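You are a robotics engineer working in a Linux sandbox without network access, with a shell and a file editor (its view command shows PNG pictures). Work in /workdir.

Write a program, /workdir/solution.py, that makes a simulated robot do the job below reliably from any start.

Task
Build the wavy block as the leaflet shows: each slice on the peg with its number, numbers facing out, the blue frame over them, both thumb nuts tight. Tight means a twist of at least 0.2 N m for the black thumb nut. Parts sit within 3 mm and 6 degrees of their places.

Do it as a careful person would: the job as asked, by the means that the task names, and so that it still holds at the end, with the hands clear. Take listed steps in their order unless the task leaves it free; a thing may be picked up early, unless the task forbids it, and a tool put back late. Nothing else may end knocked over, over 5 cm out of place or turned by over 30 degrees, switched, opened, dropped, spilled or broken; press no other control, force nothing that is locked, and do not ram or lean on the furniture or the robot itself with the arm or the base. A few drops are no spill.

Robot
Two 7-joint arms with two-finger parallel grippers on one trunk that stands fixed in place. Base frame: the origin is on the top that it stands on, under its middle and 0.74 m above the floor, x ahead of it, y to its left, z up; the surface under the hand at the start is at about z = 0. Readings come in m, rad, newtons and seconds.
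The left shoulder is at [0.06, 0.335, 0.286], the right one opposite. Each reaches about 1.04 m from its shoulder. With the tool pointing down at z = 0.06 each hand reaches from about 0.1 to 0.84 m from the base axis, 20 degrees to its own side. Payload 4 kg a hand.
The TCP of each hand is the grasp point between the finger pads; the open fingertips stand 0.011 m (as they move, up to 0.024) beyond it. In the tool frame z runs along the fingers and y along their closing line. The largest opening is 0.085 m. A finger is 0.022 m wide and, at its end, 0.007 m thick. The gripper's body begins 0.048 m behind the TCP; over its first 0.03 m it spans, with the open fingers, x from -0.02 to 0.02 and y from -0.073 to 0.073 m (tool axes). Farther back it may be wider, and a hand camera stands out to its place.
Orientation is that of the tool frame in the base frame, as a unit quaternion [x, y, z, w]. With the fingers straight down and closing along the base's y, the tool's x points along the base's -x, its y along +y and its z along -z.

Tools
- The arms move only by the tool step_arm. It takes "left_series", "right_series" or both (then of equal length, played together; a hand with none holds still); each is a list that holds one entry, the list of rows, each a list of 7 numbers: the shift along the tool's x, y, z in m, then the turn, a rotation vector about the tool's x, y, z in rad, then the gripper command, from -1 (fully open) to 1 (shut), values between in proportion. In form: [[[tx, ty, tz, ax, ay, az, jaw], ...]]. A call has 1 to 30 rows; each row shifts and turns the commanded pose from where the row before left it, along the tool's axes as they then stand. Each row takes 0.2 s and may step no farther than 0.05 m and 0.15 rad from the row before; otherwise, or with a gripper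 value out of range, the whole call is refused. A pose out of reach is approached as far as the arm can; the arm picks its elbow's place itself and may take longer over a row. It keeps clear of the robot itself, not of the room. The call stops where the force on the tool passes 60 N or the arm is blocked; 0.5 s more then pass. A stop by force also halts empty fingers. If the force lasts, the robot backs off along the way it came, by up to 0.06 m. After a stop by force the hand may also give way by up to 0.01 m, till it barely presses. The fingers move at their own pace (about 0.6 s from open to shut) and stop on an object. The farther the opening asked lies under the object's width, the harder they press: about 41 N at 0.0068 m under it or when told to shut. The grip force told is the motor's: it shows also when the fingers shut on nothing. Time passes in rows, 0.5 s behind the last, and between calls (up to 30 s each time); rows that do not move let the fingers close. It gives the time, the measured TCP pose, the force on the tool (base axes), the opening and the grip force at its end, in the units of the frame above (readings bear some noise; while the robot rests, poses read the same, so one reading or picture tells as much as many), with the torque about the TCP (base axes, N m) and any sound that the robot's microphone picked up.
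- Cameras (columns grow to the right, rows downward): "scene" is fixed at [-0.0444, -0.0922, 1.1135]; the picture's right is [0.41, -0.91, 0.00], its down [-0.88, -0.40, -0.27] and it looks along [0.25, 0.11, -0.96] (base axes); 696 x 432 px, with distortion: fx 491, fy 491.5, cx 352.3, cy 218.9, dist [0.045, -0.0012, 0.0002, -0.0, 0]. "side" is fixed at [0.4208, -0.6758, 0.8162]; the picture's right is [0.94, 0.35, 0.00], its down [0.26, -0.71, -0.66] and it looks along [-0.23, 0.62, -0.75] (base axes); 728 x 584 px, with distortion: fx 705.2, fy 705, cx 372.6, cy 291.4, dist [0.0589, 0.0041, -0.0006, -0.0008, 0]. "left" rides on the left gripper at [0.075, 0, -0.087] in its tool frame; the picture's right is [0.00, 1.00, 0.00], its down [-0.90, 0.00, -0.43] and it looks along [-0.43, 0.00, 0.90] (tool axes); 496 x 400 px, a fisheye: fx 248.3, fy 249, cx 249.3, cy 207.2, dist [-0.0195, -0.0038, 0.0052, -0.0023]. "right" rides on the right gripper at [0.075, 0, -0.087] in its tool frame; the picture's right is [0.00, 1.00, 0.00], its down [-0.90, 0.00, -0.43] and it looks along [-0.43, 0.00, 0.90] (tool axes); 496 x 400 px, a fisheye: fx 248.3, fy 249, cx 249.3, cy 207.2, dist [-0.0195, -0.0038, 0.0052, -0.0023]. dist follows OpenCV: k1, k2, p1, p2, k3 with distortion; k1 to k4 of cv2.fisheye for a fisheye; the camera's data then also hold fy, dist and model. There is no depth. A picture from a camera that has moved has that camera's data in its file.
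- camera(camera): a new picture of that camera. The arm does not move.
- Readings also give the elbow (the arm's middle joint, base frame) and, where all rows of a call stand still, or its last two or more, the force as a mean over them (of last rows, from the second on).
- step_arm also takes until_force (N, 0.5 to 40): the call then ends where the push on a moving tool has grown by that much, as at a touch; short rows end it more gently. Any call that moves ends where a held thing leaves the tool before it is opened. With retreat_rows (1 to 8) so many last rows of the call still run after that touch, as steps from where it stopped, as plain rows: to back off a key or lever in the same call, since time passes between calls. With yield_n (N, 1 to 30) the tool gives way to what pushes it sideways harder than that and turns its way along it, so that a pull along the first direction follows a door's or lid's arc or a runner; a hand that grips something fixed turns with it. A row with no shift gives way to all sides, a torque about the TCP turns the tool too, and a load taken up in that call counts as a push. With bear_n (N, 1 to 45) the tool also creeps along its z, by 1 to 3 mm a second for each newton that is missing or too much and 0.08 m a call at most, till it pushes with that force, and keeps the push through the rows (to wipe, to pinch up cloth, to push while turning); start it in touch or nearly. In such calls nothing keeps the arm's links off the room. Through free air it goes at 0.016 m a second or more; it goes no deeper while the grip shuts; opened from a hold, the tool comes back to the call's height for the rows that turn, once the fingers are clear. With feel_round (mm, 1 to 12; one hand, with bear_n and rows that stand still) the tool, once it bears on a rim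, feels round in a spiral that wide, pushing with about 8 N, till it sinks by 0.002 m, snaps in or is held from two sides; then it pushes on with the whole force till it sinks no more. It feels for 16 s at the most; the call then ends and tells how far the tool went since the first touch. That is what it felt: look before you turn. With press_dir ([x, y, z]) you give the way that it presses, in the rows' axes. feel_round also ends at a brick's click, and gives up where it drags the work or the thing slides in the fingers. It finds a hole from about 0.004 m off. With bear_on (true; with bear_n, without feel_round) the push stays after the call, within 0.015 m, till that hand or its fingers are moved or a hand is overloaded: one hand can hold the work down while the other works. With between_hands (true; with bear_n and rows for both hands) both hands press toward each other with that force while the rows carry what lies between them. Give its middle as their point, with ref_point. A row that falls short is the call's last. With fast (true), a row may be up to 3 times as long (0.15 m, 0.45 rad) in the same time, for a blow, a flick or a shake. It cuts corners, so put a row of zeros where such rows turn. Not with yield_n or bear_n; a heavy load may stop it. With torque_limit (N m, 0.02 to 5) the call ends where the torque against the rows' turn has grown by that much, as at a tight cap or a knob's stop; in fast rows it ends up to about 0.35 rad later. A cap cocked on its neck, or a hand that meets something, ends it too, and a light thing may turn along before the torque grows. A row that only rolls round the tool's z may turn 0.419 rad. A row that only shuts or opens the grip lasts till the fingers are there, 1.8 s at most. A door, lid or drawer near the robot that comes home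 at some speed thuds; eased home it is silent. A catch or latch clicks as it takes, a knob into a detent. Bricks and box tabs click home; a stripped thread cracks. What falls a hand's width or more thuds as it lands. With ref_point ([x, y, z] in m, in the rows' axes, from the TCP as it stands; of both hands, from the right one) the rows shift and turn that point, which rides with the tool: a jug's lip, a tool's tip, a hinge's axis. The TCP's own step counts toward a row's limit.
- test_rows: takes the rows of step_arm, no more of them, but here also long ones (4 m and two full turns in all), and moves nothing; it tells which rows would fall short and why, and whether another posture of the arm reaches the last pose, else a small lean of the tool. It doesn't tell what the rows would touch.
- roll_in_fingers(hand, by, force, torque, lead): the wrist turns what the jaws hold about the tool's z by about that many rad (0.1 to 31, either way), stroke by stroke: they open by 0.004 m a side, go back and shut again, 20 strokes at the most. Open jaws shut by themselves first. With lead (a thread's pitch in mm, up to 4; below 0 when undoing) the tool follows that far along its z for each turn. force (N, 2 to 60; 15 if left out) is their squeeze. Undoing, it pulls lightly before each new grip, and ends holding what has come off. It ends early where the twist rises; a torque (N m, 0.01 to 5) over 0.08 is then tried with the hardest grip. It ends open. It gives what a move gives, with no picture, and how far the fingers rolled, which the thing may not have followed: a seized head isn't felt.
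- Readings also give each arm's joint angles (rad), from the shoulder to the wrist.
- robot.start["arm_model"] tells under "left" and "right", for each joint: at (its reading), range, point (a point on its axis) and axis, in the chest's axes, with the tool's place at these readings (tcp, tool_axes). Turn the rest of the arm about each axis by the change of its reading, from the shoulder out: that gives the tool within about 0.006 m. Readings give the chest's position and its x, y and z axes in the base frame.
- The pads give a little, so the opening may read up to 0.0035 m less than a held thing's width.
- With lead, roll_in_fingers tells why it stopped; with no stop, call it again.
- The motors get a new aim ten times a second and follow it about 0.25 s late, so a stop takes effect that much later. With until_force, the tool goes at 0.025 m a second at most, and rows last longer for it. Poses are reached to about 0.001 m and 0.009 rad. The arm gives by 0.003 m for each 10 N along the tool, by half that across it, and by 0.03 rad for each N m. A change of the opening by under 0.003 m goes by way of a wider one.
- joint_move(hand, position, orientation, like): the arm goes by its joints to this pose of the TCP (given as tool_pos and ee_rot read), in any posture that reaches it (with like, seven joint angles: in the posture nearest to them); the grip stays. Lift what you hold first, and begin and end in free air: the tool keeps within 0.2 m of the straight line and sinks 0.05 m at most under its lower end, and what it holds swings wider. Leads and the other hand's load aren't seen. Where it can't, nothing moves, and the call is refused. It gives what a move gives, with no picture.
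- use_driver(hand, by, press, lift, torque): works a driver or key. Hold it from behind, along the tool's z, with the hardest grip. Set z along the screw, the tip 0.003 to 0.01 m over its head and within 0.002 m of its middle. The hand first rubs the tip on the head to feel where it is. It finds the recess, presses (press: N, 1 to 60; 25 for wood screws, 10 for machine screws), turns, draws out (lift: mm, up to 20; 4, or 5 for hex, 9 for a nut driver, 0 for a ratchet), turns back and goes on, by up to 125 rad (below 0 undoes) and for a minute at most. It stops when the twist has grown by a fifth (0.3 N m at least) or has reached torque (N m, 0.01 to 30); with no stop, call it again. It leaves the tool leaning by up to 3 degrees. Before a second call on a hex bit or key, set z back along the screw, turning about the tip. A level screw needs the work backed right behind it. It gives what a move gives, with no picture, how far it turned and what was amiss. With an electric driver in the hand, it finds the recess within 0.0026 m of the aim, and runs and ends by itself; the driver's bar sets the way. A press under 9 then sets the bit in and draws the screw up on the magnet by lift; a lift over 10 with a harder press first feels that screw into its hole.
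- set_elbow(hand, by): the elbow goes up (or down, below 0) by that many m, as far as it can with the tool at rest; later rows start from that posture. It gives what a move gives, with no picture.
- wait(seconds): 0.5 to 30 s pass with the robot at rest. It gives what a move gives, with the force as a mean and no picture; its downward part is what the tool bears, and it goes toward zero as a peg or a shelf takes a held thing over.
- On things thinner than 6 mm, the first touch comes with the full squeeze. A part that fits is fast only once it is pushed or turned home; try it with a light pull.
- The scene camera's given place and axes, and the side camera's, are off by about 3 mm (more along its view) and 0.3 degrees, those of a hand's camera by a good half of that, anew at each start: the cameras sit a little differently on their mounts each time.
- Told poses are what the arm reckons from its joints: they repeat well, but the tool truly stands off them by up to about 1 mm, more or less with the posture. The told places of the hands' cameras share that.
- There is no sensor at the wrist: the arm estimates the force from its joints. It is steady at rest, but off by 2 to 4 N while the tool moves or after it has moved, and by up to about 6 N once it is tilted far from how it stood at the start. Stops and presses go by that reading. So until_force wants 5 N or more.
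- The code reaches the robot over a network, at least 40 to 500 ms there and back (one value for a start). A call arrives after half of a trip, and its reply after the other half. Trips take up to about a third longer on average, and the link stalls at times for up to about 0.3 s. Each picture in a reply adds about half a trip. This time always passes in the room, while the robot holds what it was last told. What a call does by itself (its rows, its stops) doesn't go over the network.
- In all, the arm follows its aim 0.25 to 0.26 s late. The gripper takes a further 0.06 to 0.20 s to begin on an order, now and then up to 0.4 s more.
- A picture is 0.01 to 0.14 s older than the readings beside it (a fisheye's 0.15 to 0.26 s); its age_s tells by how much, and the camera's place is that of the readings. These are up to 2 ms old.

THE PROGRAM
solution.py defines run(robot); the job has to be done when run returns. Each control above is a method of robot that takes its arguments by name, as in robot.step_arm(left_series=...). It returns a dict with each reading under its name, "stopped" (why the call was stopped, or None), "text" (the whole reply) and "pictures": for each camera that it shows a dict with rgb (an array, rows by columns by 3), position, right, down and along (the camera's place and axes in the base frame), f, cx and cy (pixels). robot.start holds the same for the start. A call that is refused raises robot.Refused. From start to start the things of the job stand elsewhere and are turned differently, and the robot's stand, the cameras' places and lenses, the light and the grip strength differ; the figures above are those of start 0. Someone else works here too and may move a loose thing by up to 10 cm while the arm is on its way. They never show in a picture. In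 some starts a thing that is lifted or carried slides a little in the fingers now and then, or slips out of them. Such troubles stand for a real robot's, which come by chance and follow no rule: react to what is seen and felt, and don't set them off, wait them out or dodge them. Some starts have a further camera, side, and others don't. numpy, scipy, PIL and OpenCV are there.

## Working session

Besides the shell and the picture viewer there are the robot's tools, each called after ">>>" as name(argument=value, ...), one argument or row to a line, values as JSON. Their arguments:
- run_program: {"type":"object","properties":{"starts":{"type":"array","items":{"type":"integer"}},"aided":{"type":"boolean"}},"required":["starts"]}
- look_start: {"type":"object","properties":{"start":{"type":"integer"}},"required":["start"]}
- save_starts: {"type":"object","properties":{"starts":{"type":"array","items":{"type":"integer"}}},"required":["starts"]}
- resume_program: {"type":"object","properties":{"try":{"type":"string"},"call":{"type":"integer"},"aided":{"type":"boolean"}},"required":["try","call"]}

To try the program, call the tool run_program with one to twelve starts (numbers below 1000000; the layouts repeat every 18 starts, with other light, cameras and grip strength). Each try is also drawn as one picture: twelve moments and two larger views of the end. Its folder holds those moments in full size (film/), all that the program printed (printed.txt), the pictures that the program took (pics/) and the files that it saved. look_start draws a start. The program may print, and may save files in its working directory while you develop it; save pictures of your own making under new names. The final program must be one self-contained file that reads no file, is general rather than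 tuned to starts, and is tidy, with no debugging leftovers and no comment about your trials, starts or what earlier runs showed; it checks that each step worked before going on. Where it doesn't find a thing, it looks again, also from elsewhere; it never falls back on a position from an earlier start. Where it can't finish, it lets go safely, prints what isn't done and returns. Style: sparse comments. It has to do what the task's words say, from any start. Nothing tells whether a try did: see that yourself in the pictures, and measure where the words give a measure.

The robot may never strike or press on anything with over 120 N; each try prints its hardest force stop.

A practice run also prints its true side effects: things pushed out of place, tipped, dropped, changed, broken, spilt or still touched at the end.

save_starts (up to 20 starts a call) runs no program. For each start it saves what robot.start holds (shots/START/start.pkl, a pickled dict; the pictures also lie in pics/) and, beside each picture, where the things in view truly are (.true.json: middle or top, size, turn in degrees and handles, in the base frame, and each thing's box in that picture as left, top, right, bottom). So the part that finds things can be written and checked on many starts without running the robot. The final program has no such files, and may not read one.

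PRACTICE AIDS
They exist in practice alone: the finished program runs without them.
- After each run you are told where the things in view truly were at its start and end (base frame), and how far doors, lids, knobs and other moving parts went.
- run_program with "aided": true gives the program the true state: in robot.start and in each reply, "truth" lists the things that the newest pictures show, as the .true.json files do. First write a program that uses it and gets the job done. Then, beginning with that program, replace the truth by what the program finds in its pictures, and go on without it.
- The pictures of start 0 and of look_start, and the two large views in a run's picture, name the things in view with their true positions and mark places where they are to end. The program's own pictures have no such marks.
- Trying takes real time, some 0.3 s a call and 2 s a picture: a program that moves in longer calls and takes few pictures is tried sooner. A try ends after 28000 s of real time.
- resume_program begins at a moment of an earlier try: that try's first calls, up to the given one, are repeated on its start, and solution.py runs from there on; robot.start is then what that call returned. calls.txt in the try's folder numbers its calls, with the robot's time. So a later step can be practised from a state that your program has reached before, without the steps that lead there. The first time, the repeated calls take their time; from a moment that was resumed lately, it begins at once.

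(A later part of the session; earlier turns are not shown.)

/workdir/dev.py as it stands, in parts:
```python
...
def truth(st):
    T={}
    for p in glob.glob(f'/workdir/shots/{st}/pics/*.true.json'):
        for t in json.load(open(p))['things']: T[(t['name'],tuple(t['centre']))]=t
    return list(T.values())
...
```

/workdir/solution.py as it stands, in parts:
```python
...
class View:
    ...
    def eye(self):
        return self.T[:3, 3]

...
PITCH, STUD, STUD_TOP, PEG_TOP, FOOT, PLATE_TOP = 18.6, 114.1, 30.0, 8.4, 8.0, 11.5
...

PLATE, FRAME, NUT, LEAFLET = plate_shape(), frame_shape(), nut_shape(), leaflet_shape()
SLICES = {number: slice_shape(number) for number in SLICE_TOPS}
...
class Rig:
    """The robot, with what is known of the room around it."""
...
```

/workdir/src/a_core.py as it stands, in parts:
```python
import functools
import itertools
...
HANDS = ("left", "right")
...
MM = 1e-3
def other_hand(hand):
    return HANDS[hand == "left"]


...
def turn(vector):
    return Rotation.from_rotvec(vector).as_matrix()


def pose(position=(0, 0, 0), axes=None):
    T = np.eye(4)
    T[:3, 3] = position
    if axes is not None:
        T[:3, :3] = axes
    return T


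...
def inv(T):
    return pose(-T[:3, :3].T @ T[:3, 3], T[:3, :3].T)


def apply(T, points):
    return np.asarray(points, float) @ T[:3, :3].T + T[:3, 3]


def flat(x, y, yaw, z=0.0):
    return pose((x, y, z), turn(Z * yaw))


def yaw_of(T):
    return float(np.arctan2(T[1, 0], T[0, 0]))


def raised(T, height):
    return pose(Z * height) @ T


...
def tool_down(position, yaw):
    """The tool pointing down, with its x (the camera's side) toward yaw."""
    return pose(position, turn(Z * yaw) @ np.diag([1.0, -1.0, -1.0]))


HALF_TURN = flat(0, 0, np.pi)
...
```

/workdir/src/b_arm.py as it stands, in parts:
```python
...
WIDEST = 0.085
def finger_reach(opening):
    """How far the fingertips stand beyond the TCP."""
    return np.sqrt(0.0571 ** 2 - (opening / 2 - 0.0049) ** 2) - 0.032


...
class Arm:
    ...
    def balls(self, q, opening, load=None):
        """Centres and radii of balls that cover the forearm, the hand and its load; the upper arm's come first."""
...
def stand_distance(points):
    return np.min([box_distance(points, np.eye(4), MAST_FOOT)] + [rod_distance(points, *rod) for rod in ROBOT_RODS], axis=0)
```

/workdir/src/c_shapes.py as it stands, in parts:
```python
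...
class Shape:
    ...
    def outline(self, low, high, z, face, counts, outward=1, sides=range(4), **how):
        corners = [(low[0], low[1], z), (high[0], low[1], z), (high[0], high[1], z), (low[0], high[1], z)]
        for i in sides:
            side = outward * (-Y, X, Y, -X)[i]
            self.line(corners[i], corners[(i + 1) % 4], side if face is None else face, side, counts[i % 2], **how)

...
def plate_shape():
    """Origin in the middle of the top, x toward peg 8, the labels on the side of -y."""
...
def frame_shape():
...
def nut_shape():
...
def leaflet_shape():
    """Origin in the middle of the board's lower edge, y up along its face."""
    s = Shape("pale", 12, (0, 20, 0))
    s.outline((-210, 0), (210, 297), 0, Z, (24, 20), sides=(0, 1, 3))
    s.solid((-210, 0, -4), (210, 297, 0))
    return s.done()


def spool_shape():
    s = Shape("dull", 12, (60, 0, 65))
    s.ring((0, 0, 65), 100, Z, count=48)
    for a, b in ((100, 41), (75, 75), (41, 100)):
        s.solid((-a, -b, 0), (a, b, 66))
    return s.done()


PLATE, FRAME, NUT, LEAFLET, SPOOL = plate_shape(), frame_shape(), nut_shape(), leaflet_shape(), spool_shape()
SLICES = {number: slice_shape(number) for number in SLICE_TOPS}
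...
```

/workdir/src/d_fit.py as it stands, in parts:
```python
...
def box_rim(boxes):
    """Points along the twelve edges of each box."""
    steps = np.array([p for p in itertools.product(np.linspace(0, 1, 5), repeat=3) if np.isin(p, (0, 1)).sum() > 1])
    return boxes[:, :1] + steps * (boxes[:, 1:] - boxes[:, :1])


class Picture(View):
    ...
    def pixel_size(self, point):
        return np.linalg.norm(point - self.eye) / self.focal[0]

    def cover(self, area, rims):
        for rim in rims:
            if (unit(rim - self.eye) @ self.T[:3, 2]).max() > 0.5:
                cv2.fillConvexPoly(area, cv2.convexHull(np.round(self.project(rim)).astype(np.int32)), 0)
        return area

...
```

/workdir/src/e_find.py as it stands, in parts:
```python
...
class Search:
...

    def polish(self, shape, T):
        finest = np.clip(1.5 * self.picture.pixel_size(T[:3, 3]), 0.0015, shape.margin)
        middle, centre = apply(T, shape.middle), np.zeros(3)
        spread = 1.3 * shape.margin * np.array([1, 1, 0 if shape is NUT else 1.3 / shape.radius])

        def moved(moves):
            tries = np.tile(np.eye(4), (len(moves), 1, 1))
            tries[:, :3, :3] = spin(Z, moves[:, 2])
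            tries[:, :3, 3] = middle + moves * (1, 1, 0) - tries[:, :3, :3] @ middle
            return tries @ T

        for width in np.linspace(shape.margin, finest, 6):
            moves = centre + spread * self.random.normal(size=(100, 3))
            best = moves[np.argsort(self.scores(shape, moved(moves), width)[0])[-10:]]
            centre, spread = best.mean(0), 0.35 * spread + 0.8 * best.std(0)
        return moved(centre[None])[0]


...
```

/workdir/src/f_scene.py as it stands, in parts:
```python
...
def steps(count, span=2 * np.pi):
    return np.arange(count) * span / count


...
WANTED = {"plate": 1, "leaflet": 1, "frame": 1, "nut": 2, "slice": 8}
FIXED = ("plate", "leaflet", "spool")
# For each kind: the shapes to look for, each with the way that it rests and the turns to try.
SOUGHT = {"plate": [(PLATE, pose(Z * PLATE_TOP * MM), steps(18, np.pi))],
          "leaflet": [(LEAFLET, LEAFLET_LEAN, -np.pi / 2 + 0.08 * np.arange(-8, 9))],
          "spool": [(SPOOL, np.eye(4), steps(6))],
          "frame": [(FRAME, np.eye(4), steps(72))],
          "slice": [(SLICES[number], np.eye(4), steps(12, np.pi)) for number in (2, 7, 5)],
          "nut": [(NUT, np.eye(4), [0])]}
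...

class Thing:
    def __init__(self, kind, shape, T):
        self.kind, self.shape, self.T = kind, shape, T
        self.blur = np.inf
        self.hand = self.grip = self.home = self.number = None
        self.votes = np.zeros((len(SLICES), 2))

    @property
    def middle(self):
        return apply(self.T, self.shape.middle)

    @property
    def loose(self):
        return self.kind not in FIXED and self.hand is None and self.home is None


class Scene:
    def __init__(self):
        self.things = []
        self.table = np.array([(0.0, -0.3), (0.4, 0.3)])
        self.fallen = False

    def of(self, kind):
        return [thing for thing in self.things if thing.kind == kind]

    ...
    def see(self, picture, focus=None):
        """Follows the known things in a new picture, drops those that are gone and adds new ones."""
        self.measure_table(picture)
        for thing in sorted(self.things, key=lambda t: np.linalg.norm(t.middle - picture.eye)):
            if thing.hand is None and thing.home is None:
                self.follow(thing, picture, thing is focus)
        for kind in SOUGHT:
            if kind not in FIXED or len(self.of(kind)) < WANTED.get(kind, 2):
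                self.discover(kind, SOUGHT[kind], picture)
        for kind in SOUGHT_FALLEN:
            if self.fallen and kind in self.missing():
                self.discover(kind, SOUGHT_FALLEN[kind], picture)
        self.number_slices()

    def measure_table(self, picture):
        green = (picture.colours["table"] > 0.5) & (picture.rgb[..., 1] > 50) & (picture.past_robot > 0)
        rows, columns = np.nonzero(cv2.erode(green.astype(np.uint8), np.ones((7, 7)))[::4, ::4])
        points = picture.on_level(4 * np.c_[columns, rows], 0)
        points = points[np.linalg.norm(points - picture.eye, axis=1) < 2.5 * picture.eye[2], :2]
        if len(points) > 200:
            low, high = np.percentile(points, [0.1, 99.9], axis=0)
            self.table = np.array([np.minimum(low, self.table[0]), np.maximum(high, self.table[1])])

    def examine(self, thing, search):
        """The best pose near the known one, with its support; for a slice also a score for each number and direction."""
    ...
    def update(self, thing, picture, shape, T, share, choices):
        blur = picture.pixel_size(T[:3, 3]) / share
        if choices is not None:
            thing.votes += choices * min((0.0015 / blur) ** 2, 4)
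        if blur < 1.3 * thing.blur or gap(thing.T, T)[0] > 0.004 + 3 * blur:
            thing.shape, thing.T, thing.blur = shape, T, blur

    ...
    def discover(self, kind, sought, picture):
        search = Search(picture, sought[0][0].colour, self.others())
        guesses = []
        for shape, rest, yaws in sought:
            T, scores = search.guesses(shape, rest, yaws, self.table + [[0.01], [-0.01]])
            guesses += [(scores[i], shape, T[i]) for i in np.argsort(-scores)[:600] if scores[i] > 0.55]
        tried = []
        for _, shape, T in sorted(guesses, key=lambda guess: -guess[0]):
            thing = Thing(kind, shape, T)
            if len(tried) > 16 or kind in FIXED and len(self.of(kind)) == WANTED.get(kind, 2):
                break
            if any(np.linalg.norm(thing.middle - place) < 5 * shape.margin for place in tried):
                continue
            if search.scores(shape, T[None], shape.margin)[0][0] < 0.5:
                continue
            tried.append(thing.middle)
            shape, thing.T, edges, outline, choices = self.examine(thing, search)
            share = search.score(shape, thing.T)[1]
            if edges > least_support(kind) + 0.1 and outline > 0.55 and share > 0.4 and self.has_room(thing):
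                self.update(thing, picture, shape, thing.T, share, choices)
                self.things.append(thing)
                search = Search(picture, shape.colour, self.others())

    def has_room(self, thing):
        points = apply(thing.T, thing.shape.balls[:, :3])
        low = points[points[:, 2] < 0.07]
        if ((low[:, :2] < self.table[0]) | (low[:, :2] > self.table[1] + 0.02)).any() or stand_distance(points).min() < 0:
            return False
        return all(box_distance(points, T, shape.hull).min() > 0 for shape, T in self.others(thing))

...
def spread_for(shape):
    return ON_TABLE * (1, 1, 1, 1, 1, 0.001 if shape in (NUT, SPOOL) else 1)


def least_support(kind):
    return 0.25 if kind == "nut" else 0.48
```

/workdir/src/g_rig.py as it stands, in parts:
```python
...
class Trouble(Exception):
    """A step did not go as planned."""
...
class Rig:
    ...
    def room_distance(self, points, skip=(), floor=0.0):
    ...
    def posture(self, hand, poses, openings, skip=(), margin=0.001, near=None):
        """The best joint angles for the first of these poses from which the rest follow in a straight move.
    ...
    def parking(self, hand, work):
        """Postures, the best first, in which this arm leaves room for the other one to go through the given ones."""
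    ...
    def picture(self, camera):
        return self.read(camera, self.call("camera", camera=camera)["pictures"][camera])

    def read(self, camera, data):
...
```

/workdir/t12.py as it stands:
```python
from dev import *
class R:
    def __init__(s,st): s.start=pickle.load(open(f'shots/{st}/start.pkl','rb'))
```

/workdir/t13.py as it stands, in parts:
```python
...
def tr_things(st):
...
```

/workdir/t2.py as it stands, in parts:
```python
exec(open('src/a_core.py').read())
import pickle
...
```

```bash
cd /workdir && cp -r src src_bak1 && python3 - <<'E'
import re
def sub(f,a,b,n=1):
    s=open(f).read(); assert a in s,(f,a); open(f,'w').write(s.replace(a,b) if n==0 else s.replace(a,b,n))
s=open('src/c_shapes.py').read()
s=re.sub(r'def spool_shape\(\):.*?return s.done\(\)\n\n\n','',s,flags=re.S)
s=s.replace('PLATE, FRAME, NUT, LEAFLET, SPOOL = plate_shape(), frame_shape(), nut_shape(), leaflet_shape(), spool_shape()','PLATE, FRAME, NUT, LEAFLET = plate_shape(), frame_shape(), nut_shape(), leaflet_shape()')
open('src/c_shapes.py','w').write(s)
f='src/f_scene.py'
sub(f,'FIXED = ("plate", "leaflet", "spool")','FIXED = ("plate", "leaflet")')
sub(f,'          "spool": [(SPOOL, np.eye(4), steps(6))],\n','')
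sub(f,'WANTED.get(kind, 2)','WANTED[kind]',0)
sub(f,'shape in (NUT, SPOOL)','shape is NUT')
sub('src/e_find.py','''    def polish(self''','''    def stands_free(self, shape, T):
        """The share of bare table in a band round the shape's outline."""
        outside = self.picture.cover(np.ones_like(self.area), apply(T, box_rim(shape.hull)))
        away = cv2.distanceTransform(outside, cv2.DIST_L2, 3)
        band = (away > 1.5) & (away < 2.5 + 0.008 / self.picture.pixel_size(T[:3, 3]))
        seen = band & (self.area > 0)
        return self.picture.colours["table"][seen].sum() / (0.8 * seen.sum() + 0.2 * band.sum() + 1e-6)

    def polish(self''')
sub(f,'''                self.update(thing, picture, shape, thing.T, share, choices)
                self.things.append(thing)''','''                self.update(thing, picture, shape, thing.T, share, choices)
                thing.dbg = (round(edges,2), round(outline,2), round(share,2), round(search.stands_free(shape, thing.T),2))
                self.things.append(thing)''')
E
cat > t20.py <<'E'
from t13 import *
good={'nut':[],'slice':[],'frame':[]}; bad={'nut':[],'slice':[],'frame':[]}
for st in (map(int,sys.argv[1:]) if sys.argv[1:] else range(18)):
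    sc=Scene(); rig=Rig(R(st),sc); tr=truth(st); seen=set()
    for cam in ('scene','left','right'):
        sc.see(rig.read(cam,rig.state['pictures'][cam]))
        for t in sc.things:
            if t.kind in good and t not in seen:
                seen.add(t)
                d=min(np.linalg.norm(np.array(u['centre'][:2])-t.T[:2,3]) for u in tr if t.kind in u['name'])
                (good if d<.025 else bad)[t.kind].append((st,cam,*map(float,t.dbg)))
for k in good:
    print(k,'good',len(good[k]),sorted(good[k],key=lambda r:r[-1])[:10]); print(k,'bad',len(bad[k]),sorted(bad[k],key=lambda r:-r[-1])[:10])
E
python3 t20.py 0 1 2 3 4 5 6 7 8 > o1.txt & python3 t20.py 9 10 11 12 13 14 15 16 17 > o2.txt; wait; cat o1.txt o2.txt
```

```text
nut good 18 [(8, 'scene', 0.78, 0.78, 0.8899999856948853, 0.89), (0, 'scene', 0.75, 0.79, 1.0, 0.95), (3, 'scene', 0.77, 0.89, 1.0, 0.95), (6, 'scene', 0.79, 0.92, 1.0, 0.98), (0, 'scene', 0.73, 0.98, 1.0, 1.0), (1, 'scene', 0.81, 0.71, 1.0, 1.0), (1, 'scene', 0.77, 0.75, 1.0, 1.0), (2, 'scene', 0.84, 0.92, 1.0, 1.0), (2, 'scene', 0.7, 0.56, 1.0, 1.0), (3, 'scene', 0.74, 0.92, 1.0, 1.0)]
nut bad 28 [(8, 'left', 0.45, 0.79, 0.8799999952316284, 0.88), (5, 'right', 0.6, 0.7, 0.5400000214576721, 0.66), (8, 'right', 0.49, 0.74, 0.949999988079071, 0.6), (1, 'scene', 0.4, 0.57, 1.0, 0.5), (7, 'scene', 0.36, 0.58, 1.0, 0.5), (8, 'right', 0.37, 0.67, 0.9300000071525574, 0.5), (3, 'left', 0.39, 0.64, 1.0, 0.49), (7, 'scene', 0.39, 0.57, 0.9800000190734863, 0.49), (3, 'scene', 0.37, 0.59, 1.0, 0.48), (3, 'scene', 0.46, 0.57, 1.0, 0.48)]
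slice good 70 [(1, 'scene', 0.83, 0.72, 0.5, 0.8), (0, 'scene', 0.75, 0.81, 0.5400000214576721, 0.85), (3, 'scene', 0.87, 0.82, 0.5899999737739563, 0.88), (1, 'scene', 0.71, 0.85, 0.800000011920929, 0.9), (5, 'scene', 0.71, 0.83, 0.6600000262260437, 0.91), (5, 'scene', 0.87, 0.84, 0.7699999809265137, 0.91), (7, 'scene', 0.82, 0.81, 0.9800000190734863, 0.91), (7, 'scene', 0.83, 0.89, 1.0, 0.92), (0, 'scene', 0.83, 0.88, 0.800000011920929, 0.93), (4, 'scene', 0.89, 0.78, 0.9599999785423279, 0.93)]
slice bad 3 [(1, 'scene', 0.71, 0.7, 0.4099999964237213, 0.76), (4, 'right', 0.64, 0.77, 0.5, 0.71), (0, 'scene', 0.6, 0.58, 0.4099999964237213, 0.58)]
frame good 9 [(3, 'scene', 0.9, 0.93, 0.8799999952316284, 0.94), (0, 'scene', 0.88, 0.96, 1.0, 0.96), (7, 'scene', 0.8, 0.94, 1.0, 0.96), (8, 'scene', 0.88, 0.98, 1.0, 0.97), (1, 'scene', 0.86, 0.99, 1.0, 0.99), (2, 'scene', 0.76, 1.0, 1.0, 1.0), (4, 'scene', 0.93, 0.99, 1.0, 1.0), (5, 'scene', 0.93, 0.99, 1.0, 1.0), (6, 'scene', 0.92, 0.99, 1.0, 1.0)]
frame bad 0 []
nut good 16 [(14, 'scene', 0.83, 0.76, 1.0, 0.89), (10, 'scene', 0.84, 0.76, 1.0, 0.93), (12, 'scene', 0.81, 0.82, 1.0, 0.97), (9, 'scene', 0.75, 0.91, 1.0, 1.0), (9, 'scene', 0.76, 0.72, 1.0, 1.0), (10, 'scene', 0.82, 0.82, 1.0, 1.0), (11, 'scene', 0.8, 0.81, 1.0, 1.0), (12, 'scene', 0.72, 0.98, 1.0, 1.0), (13, 'scene', 0.78, 0.87, 1.0, 1.0), (13, 'left', 0.83, 0.9, 1.0, 1.0)]
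nut bad 24 [(13, 'left', 0.36, 0.75, 0.9800000190734863, 0.6), (13, 'right', 0.41, 0.6, 1.0, 0.52), (15, 'scene', 0.36, 0.6, 0.949999988079071, 0.52), (16, 'left', 0.38, 0.63, 1.0, 0.5), (10, 'left', 0.37, 0.56, 1.0, 0.47), (12, 'scene', 0.44, 0.6, 1.0, 0.47), (17, 'left', 0.37, 0.65, 1.0, 0.46), (9, 'left', 0.41, 0.6, 1.0, 0.44), (12, 'left', 0.38, 0.6, 1.0, 0.44), (13, 'scene', 0.41, 0.57, 1.0, 0.44)]
slice good 70 [(16, 'scene', 0.68, 0.78, 0.550000011920929, 0.66), (12, 'scene', 0.87, 0.59, 0.4300000071525574, 0.74), (14, 'scene', 0.61, 0.73, 0.44999998807907104, 0.81), (12, 'scene', 0.77, 0.89, 0.8199999928474426, 0.87), (12, 'scene', 0.68, 0.92, 1.0, 0.88), (14, 'scene', 0.86, 0.84, 0.8799999952316284, 0.89), (10, 'scene', 0.78, 0.96, 0.949999988079071, 0.91), (17, 'scene', 0.76, 0.92, 0.9800000190734863, 0.92), (13, 'scene', 0.61, 0.89, 0.9599999785423279, 0.95), (13, 'scene', 0.73, 0.9, 1.0, 0.95)]
slice bad 2 [(16, 'scene', 0.62, 0.82, 0.5, 0.82), (17, 'scene', 0.61, 0.72, 0.5, 0.74)]
frame good 9 [(12, 'scene', 0.94, 0.95, 1.0, 0.96), (16, 'scene', 0.89, 1.0, 1.0, 0.99), (9, 'scene', 0.8, 1.0, 1.0, 1.0), (10, 'scene', 0.95, 1.0, 1.0, 1.0), (11, 'scene', 0.93, 0.98, 1.0, 1.0), (13, 'scene', 0.84, 0.97, 1.0, 1.0), (14, 'scene', 0.94, 0.98, 1.0, 1.0), (15, 'scene', 0.87, 0.96, 1.0, 1.0), (17, 'scene', 0.91, 0.98, 1.0, 1.0)]
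frame bad 0 []
```

```bash
cd /workdir && python3 - <<'E'
def sub(f,a,b,n=1):
    s=open(f).read(); assert a in s,(f,a); open(f,'w').write(s.replace(a,b) if n==0 else s.replace(a,b,n))
f='src/f_scene.py'
sub(f,'''                thing.dbg = (round(edges,2), round(outline,2), round(share,2), round(search.stands_free(shape, thing.T),2))\n''','')
sub(f,'''            if edges > least_support(kind) + 0.1 and outline > 0.55 and share > 0.4 and self.has_room(thing):
''','''            plain = share > 0.4 if kind in FIXED else share > 0.52 and search.stands_free(shape, thing.T) > 0.72
            if plain and edges > least_support(kind) + 0.1 and outline > 0.55 and self.has_room(thing):
''')
sub(f,'''        self.fallen = False
''','''        self.bare = np.zeros((CELLS, CELLS), bool)
        self.fallen = False
''')
sub(f,'''            self.table = np.array([np.minimum(low, self.table[0]), np.maximum(high, self.table[1])])
''','''            self.table = np.array([np.minimum(low, self.table[0]), np.maximum(high, self.table[1])])
            self.bare[cell(points)] = True
''')
sub(f,'''

class Thing:''','''
CELL, CELLS = 0.02, 160


def cell(points):
    return tuple(np.moveaxis(np.clip(np.round(points[..., :2] / CELL).astype(int) + CELLS // 2, 0, CELLS - 1), -1, 0))


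class Thing:''')
sub('src/a_core.py','import functools','import collections\nimport functools')
E
cat > src/h_plan.py <<'E'
# ---------------------------------------------------------------- choosing a hand and a grasp

Grasp = collections.namedtuple("Grasp", "name pose width opening cost")
Plan = collections.namedtuple("Plan", "hand grasp goal final pick place")
HOVER = 0.09


def grasp(name, tip, width, opening, yaw=0.0, lean=0.0, camera=0.0, cost=0.0):
    """The fingertips' middle at the tip, closing across the yaw's direction and leaning along it."""
    tool = pose(tip, turn(Z * yaw) @ turn(Y * lean)) @ tool_down(Z * finger_reach(width), camera)
    return Grasp((name, yaw, lean, camera), tool, width, opening, cost + abs(lean))


def fitting_grasps(thing):
    """Grasps with which the thing can be brought to its place on the plate."""
    if thing.kind == "slice":
        return [grasp("fit", (0.005, 0, max(0.017, thing.shape.high[2] - 0.039)), 0.052, 0.074)]
    if thing.kind == "frame":
        return [grasp("fit", (0.02 * np.cos(yaw), 0, 0.0046), 0.0756, WIDEST, yaw) for yaw in steps(2)]
    return [grasp("fit", (0, 0, 0.003), 0.0252, 0.045, yaw) for yaw in steps(12)]


def carrying_grasps(thing):
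    """Grasps with which the thing can be set down elsewhere or stood up again."""
    leans, top = np.radians([0, 15, -15, 30, -30, 45, -45]), thing.shape.high[2]
    found = []
    for lean, camera in itertools.product(leans, steps(2)):
        how, low = dict(lean=lean, camera=camera), 0.003 + 0.011 * abs(np.sin(lean))
        if thing.kind == "nut":
            found += [grasp("rim", flat(0, 0, yaw)[:3, :3] @ (-0.01 * np.sin(lean), 0, low), 0.0252, 0.042, yaw, **how)
                      for yaw in steps(6, np.pi)]
        elif thing.kind == "frame":
            found += [grasp(("rail", y), (0, y, low), 0.0106, 0.035, cost=0.2, **how) for y in (-0.0325, 0.0325)]
            found += [grasp(("tab", x), (x, 0, low), 0.032, 0.055, cost=0.6, **how) for x in (-0.105, 0.105)]
        else:
            tip = (-0.012 * np.sin(lean), 0, max(0.012 + low, top - 0.039))
            found.append(grasp("ends", tip, 0.052, 0.074, **how))
            tip = (0, -0.012 * np.sin(lean), max(0.012 + low, top - 0.034))
            found.append(grasp("sides", tip, 0.018, 0.042, np.pi / 2, cost=0.1, **how))
    return found


def upright(T):
    return T[2, 2] > 0.95


class Planner:
    def __init__(self, rig):
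        self.rig, self.scene = rig, rig.scene
        self.failures = collections.Counter()

    def reach(self, hand, thing, T, hold, near=None):
        """The posture over the thing at T from which the hand can come down to the grasp, and its cost."""
        poses = [raised(T @ hold.pose, height) for height in (HOVER, HOVER / 2, 0)]
        return self.rig.posture(hand, poses, (hold.width, hold.opening), [thing], near=near)

    def reach_place(self, hand, thing, goal, hold, near=None):
        """Like reach, for a place on the plate, where a nut needs room for the wrist to turn."""
        poses = [raised(goal @ hold.pose, height) for height in (HOVER, HOVER / 2, 0)]
        skip = [t for t in self.scene.things if t is thing or t.home is not None or t.kind == "plate"]
        q, cost = self.rig.posture(hand, poses, (hold.width,), skip, near=near)
        if thing.kind == "nut" and q is not None:
            cost += 0.3 * abs(q[6] - 2.3)
        return q, cost

    def goals(self, thing, homes):
        turns = {"slice": 1, "frame": 2, "nut": 12}[thing.kind]
        return [self.scene.of("plate")[0].T @ home @ flat(0, 0, yaw) for home in homes for yaw in steps(turns)]

    def feasible(self, hand, pick, place):
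        return all(len(self.rig.parking(other_hand(hand), [q])) for q in (pick, place))

    def placing(self, hand, thing, homes):
        """The best goal on the plate for the thing's first fitting grasp: cost, posture and tool pose."""
        hold = fitting_grasps(thing)[0]
        options = [(*self.reach_place(hand, thing, goal, hold), goal) for goal in self.goals(thing, homes)]
        q, cost, goal = min(options, key=lambda option: option[1])
        return cost, q, goal @ hold.pose

    def direct(self, thing, T, placings):
        plans = []
        for (hand, (cost, place, tool)), hold in itertools.product(placings.items(), fitting_grasps(thing)):
            if cost < np.inf and upright(T):
                pick, more = self.reach(hand, thing, T, hold)
                if more < np.inf:
                    more += 2 * self.failures[thing, hand, hold.name]
                    plans.append((cost + more, Plan(hand, hold, tool @ inv(hold.pose), True, pick, place)))
        for cost, plan in sorted(plans, key=lambda option: option[0]):
            if self.feasible(plan.hand, plan.pick, plan.place):
                return cost, plan
        return np.inf, None

    def spots(self, thing):
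        """Upright poses on bare table with room round them, the handiest first."""
        bare = ndimage.binary_erosion(self.scene.bare, iterations=2)
        poses = np.array([flat(x, y, yaw) for x in np.arange(0.14, 0.56, 0.03) for yaw in steps(1 if thing.kind == "nut" else 8)
                          for y in np.arange(*self.scene.table[:, 1], 0.03)])
        points = thing.shape.balls[:, :3] @ poses[:, :3, :3].swapaxes(1, 2) + poses[:, None, :3, 3]
        good = bare[cell(points)].all(1)
        poses, points = poses[good], points[good]
        room = np.minimum(self.rig.room_distance(points, [thing], -1), stand_distance(points)).min(1)
        places = poses[:, :3, 3]
        shoulder = np.min([np.linalg.norm((places - arm.shoulder)[:, :2], axis=1) for arm in self.rig.arms.values()], axis=0)
        cost = np.linalg.norm(places - thing.T[:3, 3], axis=1) + 10 * np.maximum(0.07 - room, 0)
        cost += 4 * np.maximum(0.3 - shoulder, 0) + self.rig.random.uniform(0, 0.1, len(cost))
        return poses[room > 0.025][np.argsort(cost[room > 0.025])]

    def setting_down(self, hand, thing, hold, placings, spots, near):
        """The best spot for a thing held like this: cost, pose and posture."""
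        best = np.inf, None, None
        for tried, spot in enumerate(spots[:150]):
            place, cost = self.reach(hand, thing, spot, hold, near)
            if cost + 0.02 * tried < best[0]:
                cost += 0.02 * tried + (self.direct(thing, spot, placings)[0] if placings else 0)
                if cost < best[0] and self.feasible(hand, place, place):
                    best = cost, spot, place
            if tried > 20 and best[1] is not None:
                break
        return best

    def plan(self, thing, homes):
        """Straight to one of the homes on the plate where that can be done, else by way of a free spot."""
        placings = {hand: self.placing(hand, thing, homes) for hand in HANDS}
        cost, plan = self.direct(thing, thing.T, placings)
        if cost < 3.5:
            return plan
        picks = []
        for hand, hold in itertools.product(HANDS, carrying_grasps(thing)):
            pick, more = self.reach(hand, thing, thing.T, hold)
            picks.append((more + hold.cost + 2 * self.failures[thing, hand, hold.name], hand, hold, pick))
        spots = self.spots(thing)
        for more, hand, hold, pick in sorted(picks, key=lambda option: option[0])[:12]:
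            if more + 2.5 < cost and self.feasible(hand, pick, pick):
                _, spot, place = self.setting_down(hand, thing, hold, placings, spots, pick)
                if spot is not None:
                    return Plan(hand, hold, spot, False, pick, place)
        if plan is None:
            raise Trouble(f"neither hand can take the {thing.kind}")
        return plan
E
cat > t21.py <<'E'
from t13 import *
def true_scene(st):
    sc=Scene(); rig=Rig(R(st),sc)
    for cam in ('scene','left','right'):
        p=rig.read(cam,rig.state['pictures'][cam]); sc.measure_table(p)
        for k in FIXED:
            if not sc.of(k): sc.discover(k,SOUGHT[k],p)
    P=sc.of('plate')[0]
    if np.sin(yaw_of(P.T))>0: P.T=P.T@HALF_TURN
    for n,T in tr_things(st).items():
        t=Thing('slice',SLICES[n],T); t.number=n; sc.things.append(t)
    for u in truth(st):
        if 'nut' in u['name']: sc.things.append(Thing('nut',NUT,flat(*u['centre'][:2],0)))
        if 'frame' in u['name']: sc.things.append(Thing('frame',FRAME,flat(*u['centre'][:2],np.radians(u['yaw']))))
    sc.bare=ndimage.binary_closing(sc.bare,iterations=3)
    return sc,rig
if __name__=='__main__':
  for st in (map(int,sys.argv[1:]) if sys.argv[1:] else range(18)):
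    sc,rig=true_scene(st); pl=Planner(rig); P=sc.of('plate')[0].T; out=[]
    jobs=[(next(t for t in sc.things if t.number==n),[pose(((n-4.5)*PITCH*MM,0,0))]) for n in SLICES]+[(sc.of('frame')[0],[pose(Z*.008)])]+[(t,[pose((s*STUD*MM,0,.0216))]) for t,s in zip(sorted(sc.of('nut'),key=lambda t:-t.T[1,3]),(-1,1))]
    t0=time.time()
    for t,homes in jobs:
        s=f'{t.kind[0]}{t.number or ""}:'
        for k in range(3):
            try: p=pl.plan(t,homes)
            except Trouble as e: s+='FAIL'; t.T=P@homes[0]; t.home=homes[0]; break
            s+=p.hand[0]+('' if p.final else f'[{p.grasp.name[0]},{np.degrees(p.grasp.name[2]):.0f}]')
            t.T=p.goal
            if p.final: t.home=homes[0]; break
        out.append(s)
    print(st,round(time.time()-t0),' '.join(out),flush=True)
E
python3 t21.py 0 1 2 3 4 5 6 7 8 > o1.txt 2>&1 & python3 t21.py 9 10 11 12 13 14 15 16 17 > o2.txt 2>&1; wait; cat o1.txt o2.txt
```

```text
0 2 s1:r s2:r[ends,0]r s3:l s4:r s5:r s6:l s7:l s8:l[ends,30]l f:r n:r n:l
1 5 s1:l s2:r s3:r s4:l s5:r s6:r[ends,45]r s7:l s8:r f:l n:l n:r[rim,15]l
2 1 s1:r s2:r s3:l s4:l s5:l s6:l s7:l s8:r f:l n:r n:l
3 3 s1:r s2:l[ends,-45]l s3:l s4:l s5:r[sides,0]r s6:l s7:r s8:r f:r n:l n:l
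4 1 s1:l s2:r s3:l s4:l s5:r s6:l s7:r[ends,30]l s8:l f:r n:r n:l
5 1 s1:r s2:r s3:r s4:r[ends,15]l s5:l s6:l s7:r s8:r f:r n:l n:l
6 2 s1:l s2:r s3:l s4:r s5:l s6:r[sides,45]r s7:l s8:r f:r n:l n:r
7 6 s1:r s2:l[ends,-30]l s3:r[ends,-15]l s4:l s5:l s6:l s7:l s8:l f:r n:l[rim,15]r n:l
8 9 s1:r s2:r[ends,0]l s3:l s4:r[ends,15]l s5:l s6:l s7:l s8:r f:l n:l[rim,15]r n:l[rim,15]r
9 2 s1:r s2:r[ends,0]r s3:l s4:l s5:r s6:l s7:l[ends,-15]l s8:l f:l n:r n:l
10 3 s1:r s2:r s3:r s4:r s5:r[sides,-15]r s6:l[sides,30]r s7:l s8:r[ends,0]l f:l n:l n:l
11 1 s1:l s2:l s3:r s4:r s5:r s6:l s7:r s8:r f:r n:r n:r
12 4 s1:r s2:r s3:l s4:r s5:r s6:r[sides,45]r s7:l s8:l f:l n:r n:r[rim,15]l
13 2 s1:l[ends,-15]l s2:l s3:r s4:r s5:l s6:l s7:r s8:l f:l n:l n:l
14 1 s1:l s2:l s3:l s4:r s5:r s6:l s7:r[ends,-15]r s8:r f:r n:l n:l
15 4 s1:r s2:l s3:r[sides,15]l s4:r[ends,30]l s5:l s6:l s7:r s8:l[sides,30]l f:l n:r[rim,-30]r n:l
16 6 s1:l s2:r[ends,15]l s3:l s4:l s5:r s6:l s7:r[ends,0]l s8:l f:l n:r[rim,-15]r n:l[rim,15]l
17 1 s1:l s2:r[ends,15]l s3:r s4:l s5:r s6:l s7:r s8:r f:r n:r n:l
```

```bash
cd /workdir && grep -E '^   #|^in hand|^plate|^error|^fit|^seated' runs/006_start0/printed.txt | cut -c1-260 | tail -42; cat runs/006_start0/calls.txt | tail -5
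```

```text
   #16 62.3 step_arm right  p=[0.4243, 0.0387, 0.114] F=[-1.5, 0.9, -1.9] M=[-0.22, -0.36, 0.1] w=0.0112 g=40.4  
   #17 64.0 step_arm right  p=[0.2918, 0.0396, 0.114] F=[-0.1, -3.0, -1.9] M=[0.35, -0.11, 0.11] w=0.0112 g=41.1  
in hand [-1.2144 -0.1656  2.8315  1.3543 23.3418 12.9379] 0.13942356260845076 127.0
plate [ 0.1472 -0.8704 -0.0038 -0.2779  0.6369  2.4879] 0.4732967283187912 73.10000000000002 cam-aim [ 0.2225 -0.8613  1.0203 -1.8357  1.8132 -2.3897]
error [-1.1593  1.4647 76.7767 -0.2212 20.9037 12.8223]
   #19 66.9 step_arm right {'until_force': 10} p=[0.2907, 0.0386, 0.0627] F=[2.0, 0.7, -0.8] M=[-0.07, 0.28, 0.35] w=0.0109 g=40.9  
in hand [ -0.3652  -0.0022   1.9409 122.5458   1.1187  -6.5425] 0.28028152846244564 120.5
plate [-0.3501 -0.4959  0.1725 -0.4506  0.5343 -0.0088] 0.6748577924243864 51.400000000000006 cam-aim [-0.3745 -1.2144 -0.2498 -0.3073  2.1134 -3.6495]
error [ -0.2002   0.7515  27.9599 122.3032  -0.5059  -0.2872]
   #21 68.2 step_arm right  p=[0.2927, 0.0388, 0.0611] F=[-0.7, -0.4, 5.2] M=[-0.75, -0.19, 0.39] w=0.0109 g=41.2  
in hand [  0.7384   0.1553  -0.5453 154.089   -4.2631   7.0201] 0.18748062270911262 117.5
plate [-0.3047 -0.6756  0.0062 -0.7056  1.3022 -0.4461] 0.6625980299947507 44.400000000000006 cam-aim [-0.4452 -1.3897 -2.7333  8.6704 14.5842 -0.6455]
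error [  0.7367   0.97    25.7878 163.2388 -17.8904   7.2643]
   #23 70.3 step_arm right {'until_force': 8} p=[0.2923, 0.039, 0.0503] F=[0.4, -0.7, 1.1] M=[0.06, 0.13, -0.08] w=0.0109 g=40.8 stopped in row 6 (right hand): the force on the tool changed by as much as was asked; the commanded pose now lies on the row's line
in hand [   0.8142    0.8457    1.2767 -104.1346  -18.9244   12.8297] 0.1715619717685215 123.5
plate [-0.2853 -0.474  -0.1104 -0.349   0.3206  0.5114] 0.6375884627353464 44.1 cam-aim [ 0.059  -1.1485  0.1679  0.8724  1.5738 -0.5191]
error [  1.0614   1.2935  16.6109  54.7498 -27.8516  15.3746]
   #25 71.9 step_arm right  p=[0.2923, 0.0383, 0.0504] F=[-0.8, -0.5, -2.1] M=[0.08, 0.13, 0.07] w=0.0851 g=0.1  
   #26 73.2 step_arm right  p=[0.2918, 0.0383, 0.1311] F=[-1.3, -0.6, -1.1] M=[0.04, -0.1, -0.03] w=0.0851 g=0.0  
seated [ 1.1114  0.6394 -5.0089 49.2275 35.99   -5.403 ] 0.1568488016056149 242.0
   #28 74.7 step_arm right  p=[0.2919, 0.0383, 0.1305] F=[-0.5, 0.7, -1.6] M=[-0.18, -0.04, 0.1] w=0.0451 g=0.0  
   #29 76.7 joint_move right  p=[0.1983, 0.2126, 0.0868] F=[0.1, -1.4, -1.3] M=[0.2, -0.06, 0.11] w=0.0451 g=0.0  
fit [ 0.3147  0.6404  0.0872 -0.0589 -0.1209  0.    ] 0.5169271647274339 55.0
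   #31 79.9 step_arm right {'until_force': 10} p=[0.1993, 0.2124, 0.028] F=[-0.7, -2.3, -1.2] M=[0.34, 0.0, 0.25] w=0.0451 g=0.1  
   #33 81.8 step_arm right  p=[0.1991, 0.2125, 0.0287] F=[0.4, 1.3, 2.0] M=[-0.12, 0.09, 0.18] w=0.0252 g=41.3  
   #35 83.3 step_arm right  p=[0.1998, 0.2122, 0.0876] F=[-1.3, -1.0, -2.1] M=[0.22, -0.2, 0.08] w=0.0252 g=41.0  
   #36 93.4 joint_move right  p=[0.2916, 0.1737, 0.0892] F=[2.9, -0.2, -1.3] M=[0.15, 0.49, -0.1] w=0.0252 g=40.9  
in hand [ 2.1506 -0.5497  4.093  51.9872 76.1448 -0.352 ] 0.12515432388607328 46.0
plate [ 0.2026  0.38    0.3325 -0.0882 -0.3885  0.9682] 0.5742453339734174 68.0 cam-aim [ 0.0191  1.3193 -0.1155 -0.5063  0.3326 -3.1329]
error [ 2.5167 -1.3502 23.9224 51.3096 75.4802  1.8072]
   #38 94.5 step_arm right  p=[0.2925, 0.1736, 0.0739] F=[1.0, 0.3, -3.3] M=[-0.03, 0.3, 0.13] w=0.0252 g=41.5  
in hand [  0.0818   0.1696  -1.9385   5.5788 -65.2432  -0.8051] 0.18483652454415944 48.5
plate [ 0.4523  0.1644  0.7859  0.2975  0.3473 -0.6126] 0.5314366972490466 64.5 cam-aim [-0.0126  1.5454 -0.5037 -0.5171  1.0346 -1.6245]
error [ 2.3787 -1.8803  6.1315 57.3318 10.7287  0.1488]
   #40 96.0 step_arm right {'until_force': 6} p=[0.2908, 0.1737, 0.0707] F=[-0.7, -0.3, 0.3] M=[0.1, 0.24, 0.18] w=0.0252 g=40.6 stopped in row 3 (right hand): the force on the tool changed by as much as was asked; the commanded pose now lies on the row's line
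in hand [ 0.0708  0.5958  1.5034 55.1746 73.5523  0.5359] 0.1344593187390932 49.0
plate [ 0.416   0.2527  0.7813 -0.3862  0.9324  1.078 ] 0.2039835918025255 64.6 cam-aim [-0.2905  1.2268 -0.8956 -1.2582 -1.2853 -1.0717]
error [  2.6382   0.0968   5.4099 115.1824  84.9484   2.5929]
   #42 105.3 roll_in_fingers right {'by': 3, 'force': 20, 'torque': 0.35, 'lead': 1.0} p=[0.2908, 0.1736, 0.0704] F=[-1.1, 0.5, -0.8] M=[-0.21, 0.02, 0.13] w=0.0381 g=0.1  {'fingers rolled': 3.002, 'strokes': 2}
   #45 165.3 roll_in_fingers right {'by': 20, 'force': 20, 'torque': 0.35, 'lead': 1.0} p=[0.2905, 0.174, 0.0689] F=[-0.4, -2.1, -0.2] M=[0.14, -0.04, 0.21] w=0.0384 g=0.1  {'fingers rolled': 13.439, 'strokes': 5}
   #48 237.6 roll_in_fingers right {'by': 31, 'force': 20, 'torque': 0.35, 'lead': 1.0} p=[0.2904, 0.1741, 0.0667] F=[-0.6, -1.6, 0.0] M=[0.15, -0.07, -0.07] w=0.0384 g=0.1  {'fingers rolled': 15.708, 'strokes': 6}
   #51 289.8 roll_in_fingers right {'by': 31, 'force': 20, 'torque': 0.35, 'lead': 1.0} p=[0.2894, 0.1743, 0.0652] F=[-1.6, 0.7, -2.1] M=[-0.02, -0.2, 0.2] w=0.0384 g=0.0 the twist at the wrist rose to the torque asked for {'fingers rolled': 8.308, 'strokes': 
49 237.7 s camera
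50 237.9 s camera
51 289.8 s roll_in_fingers
52 289.9 s camera
53 290.1 s camera
```

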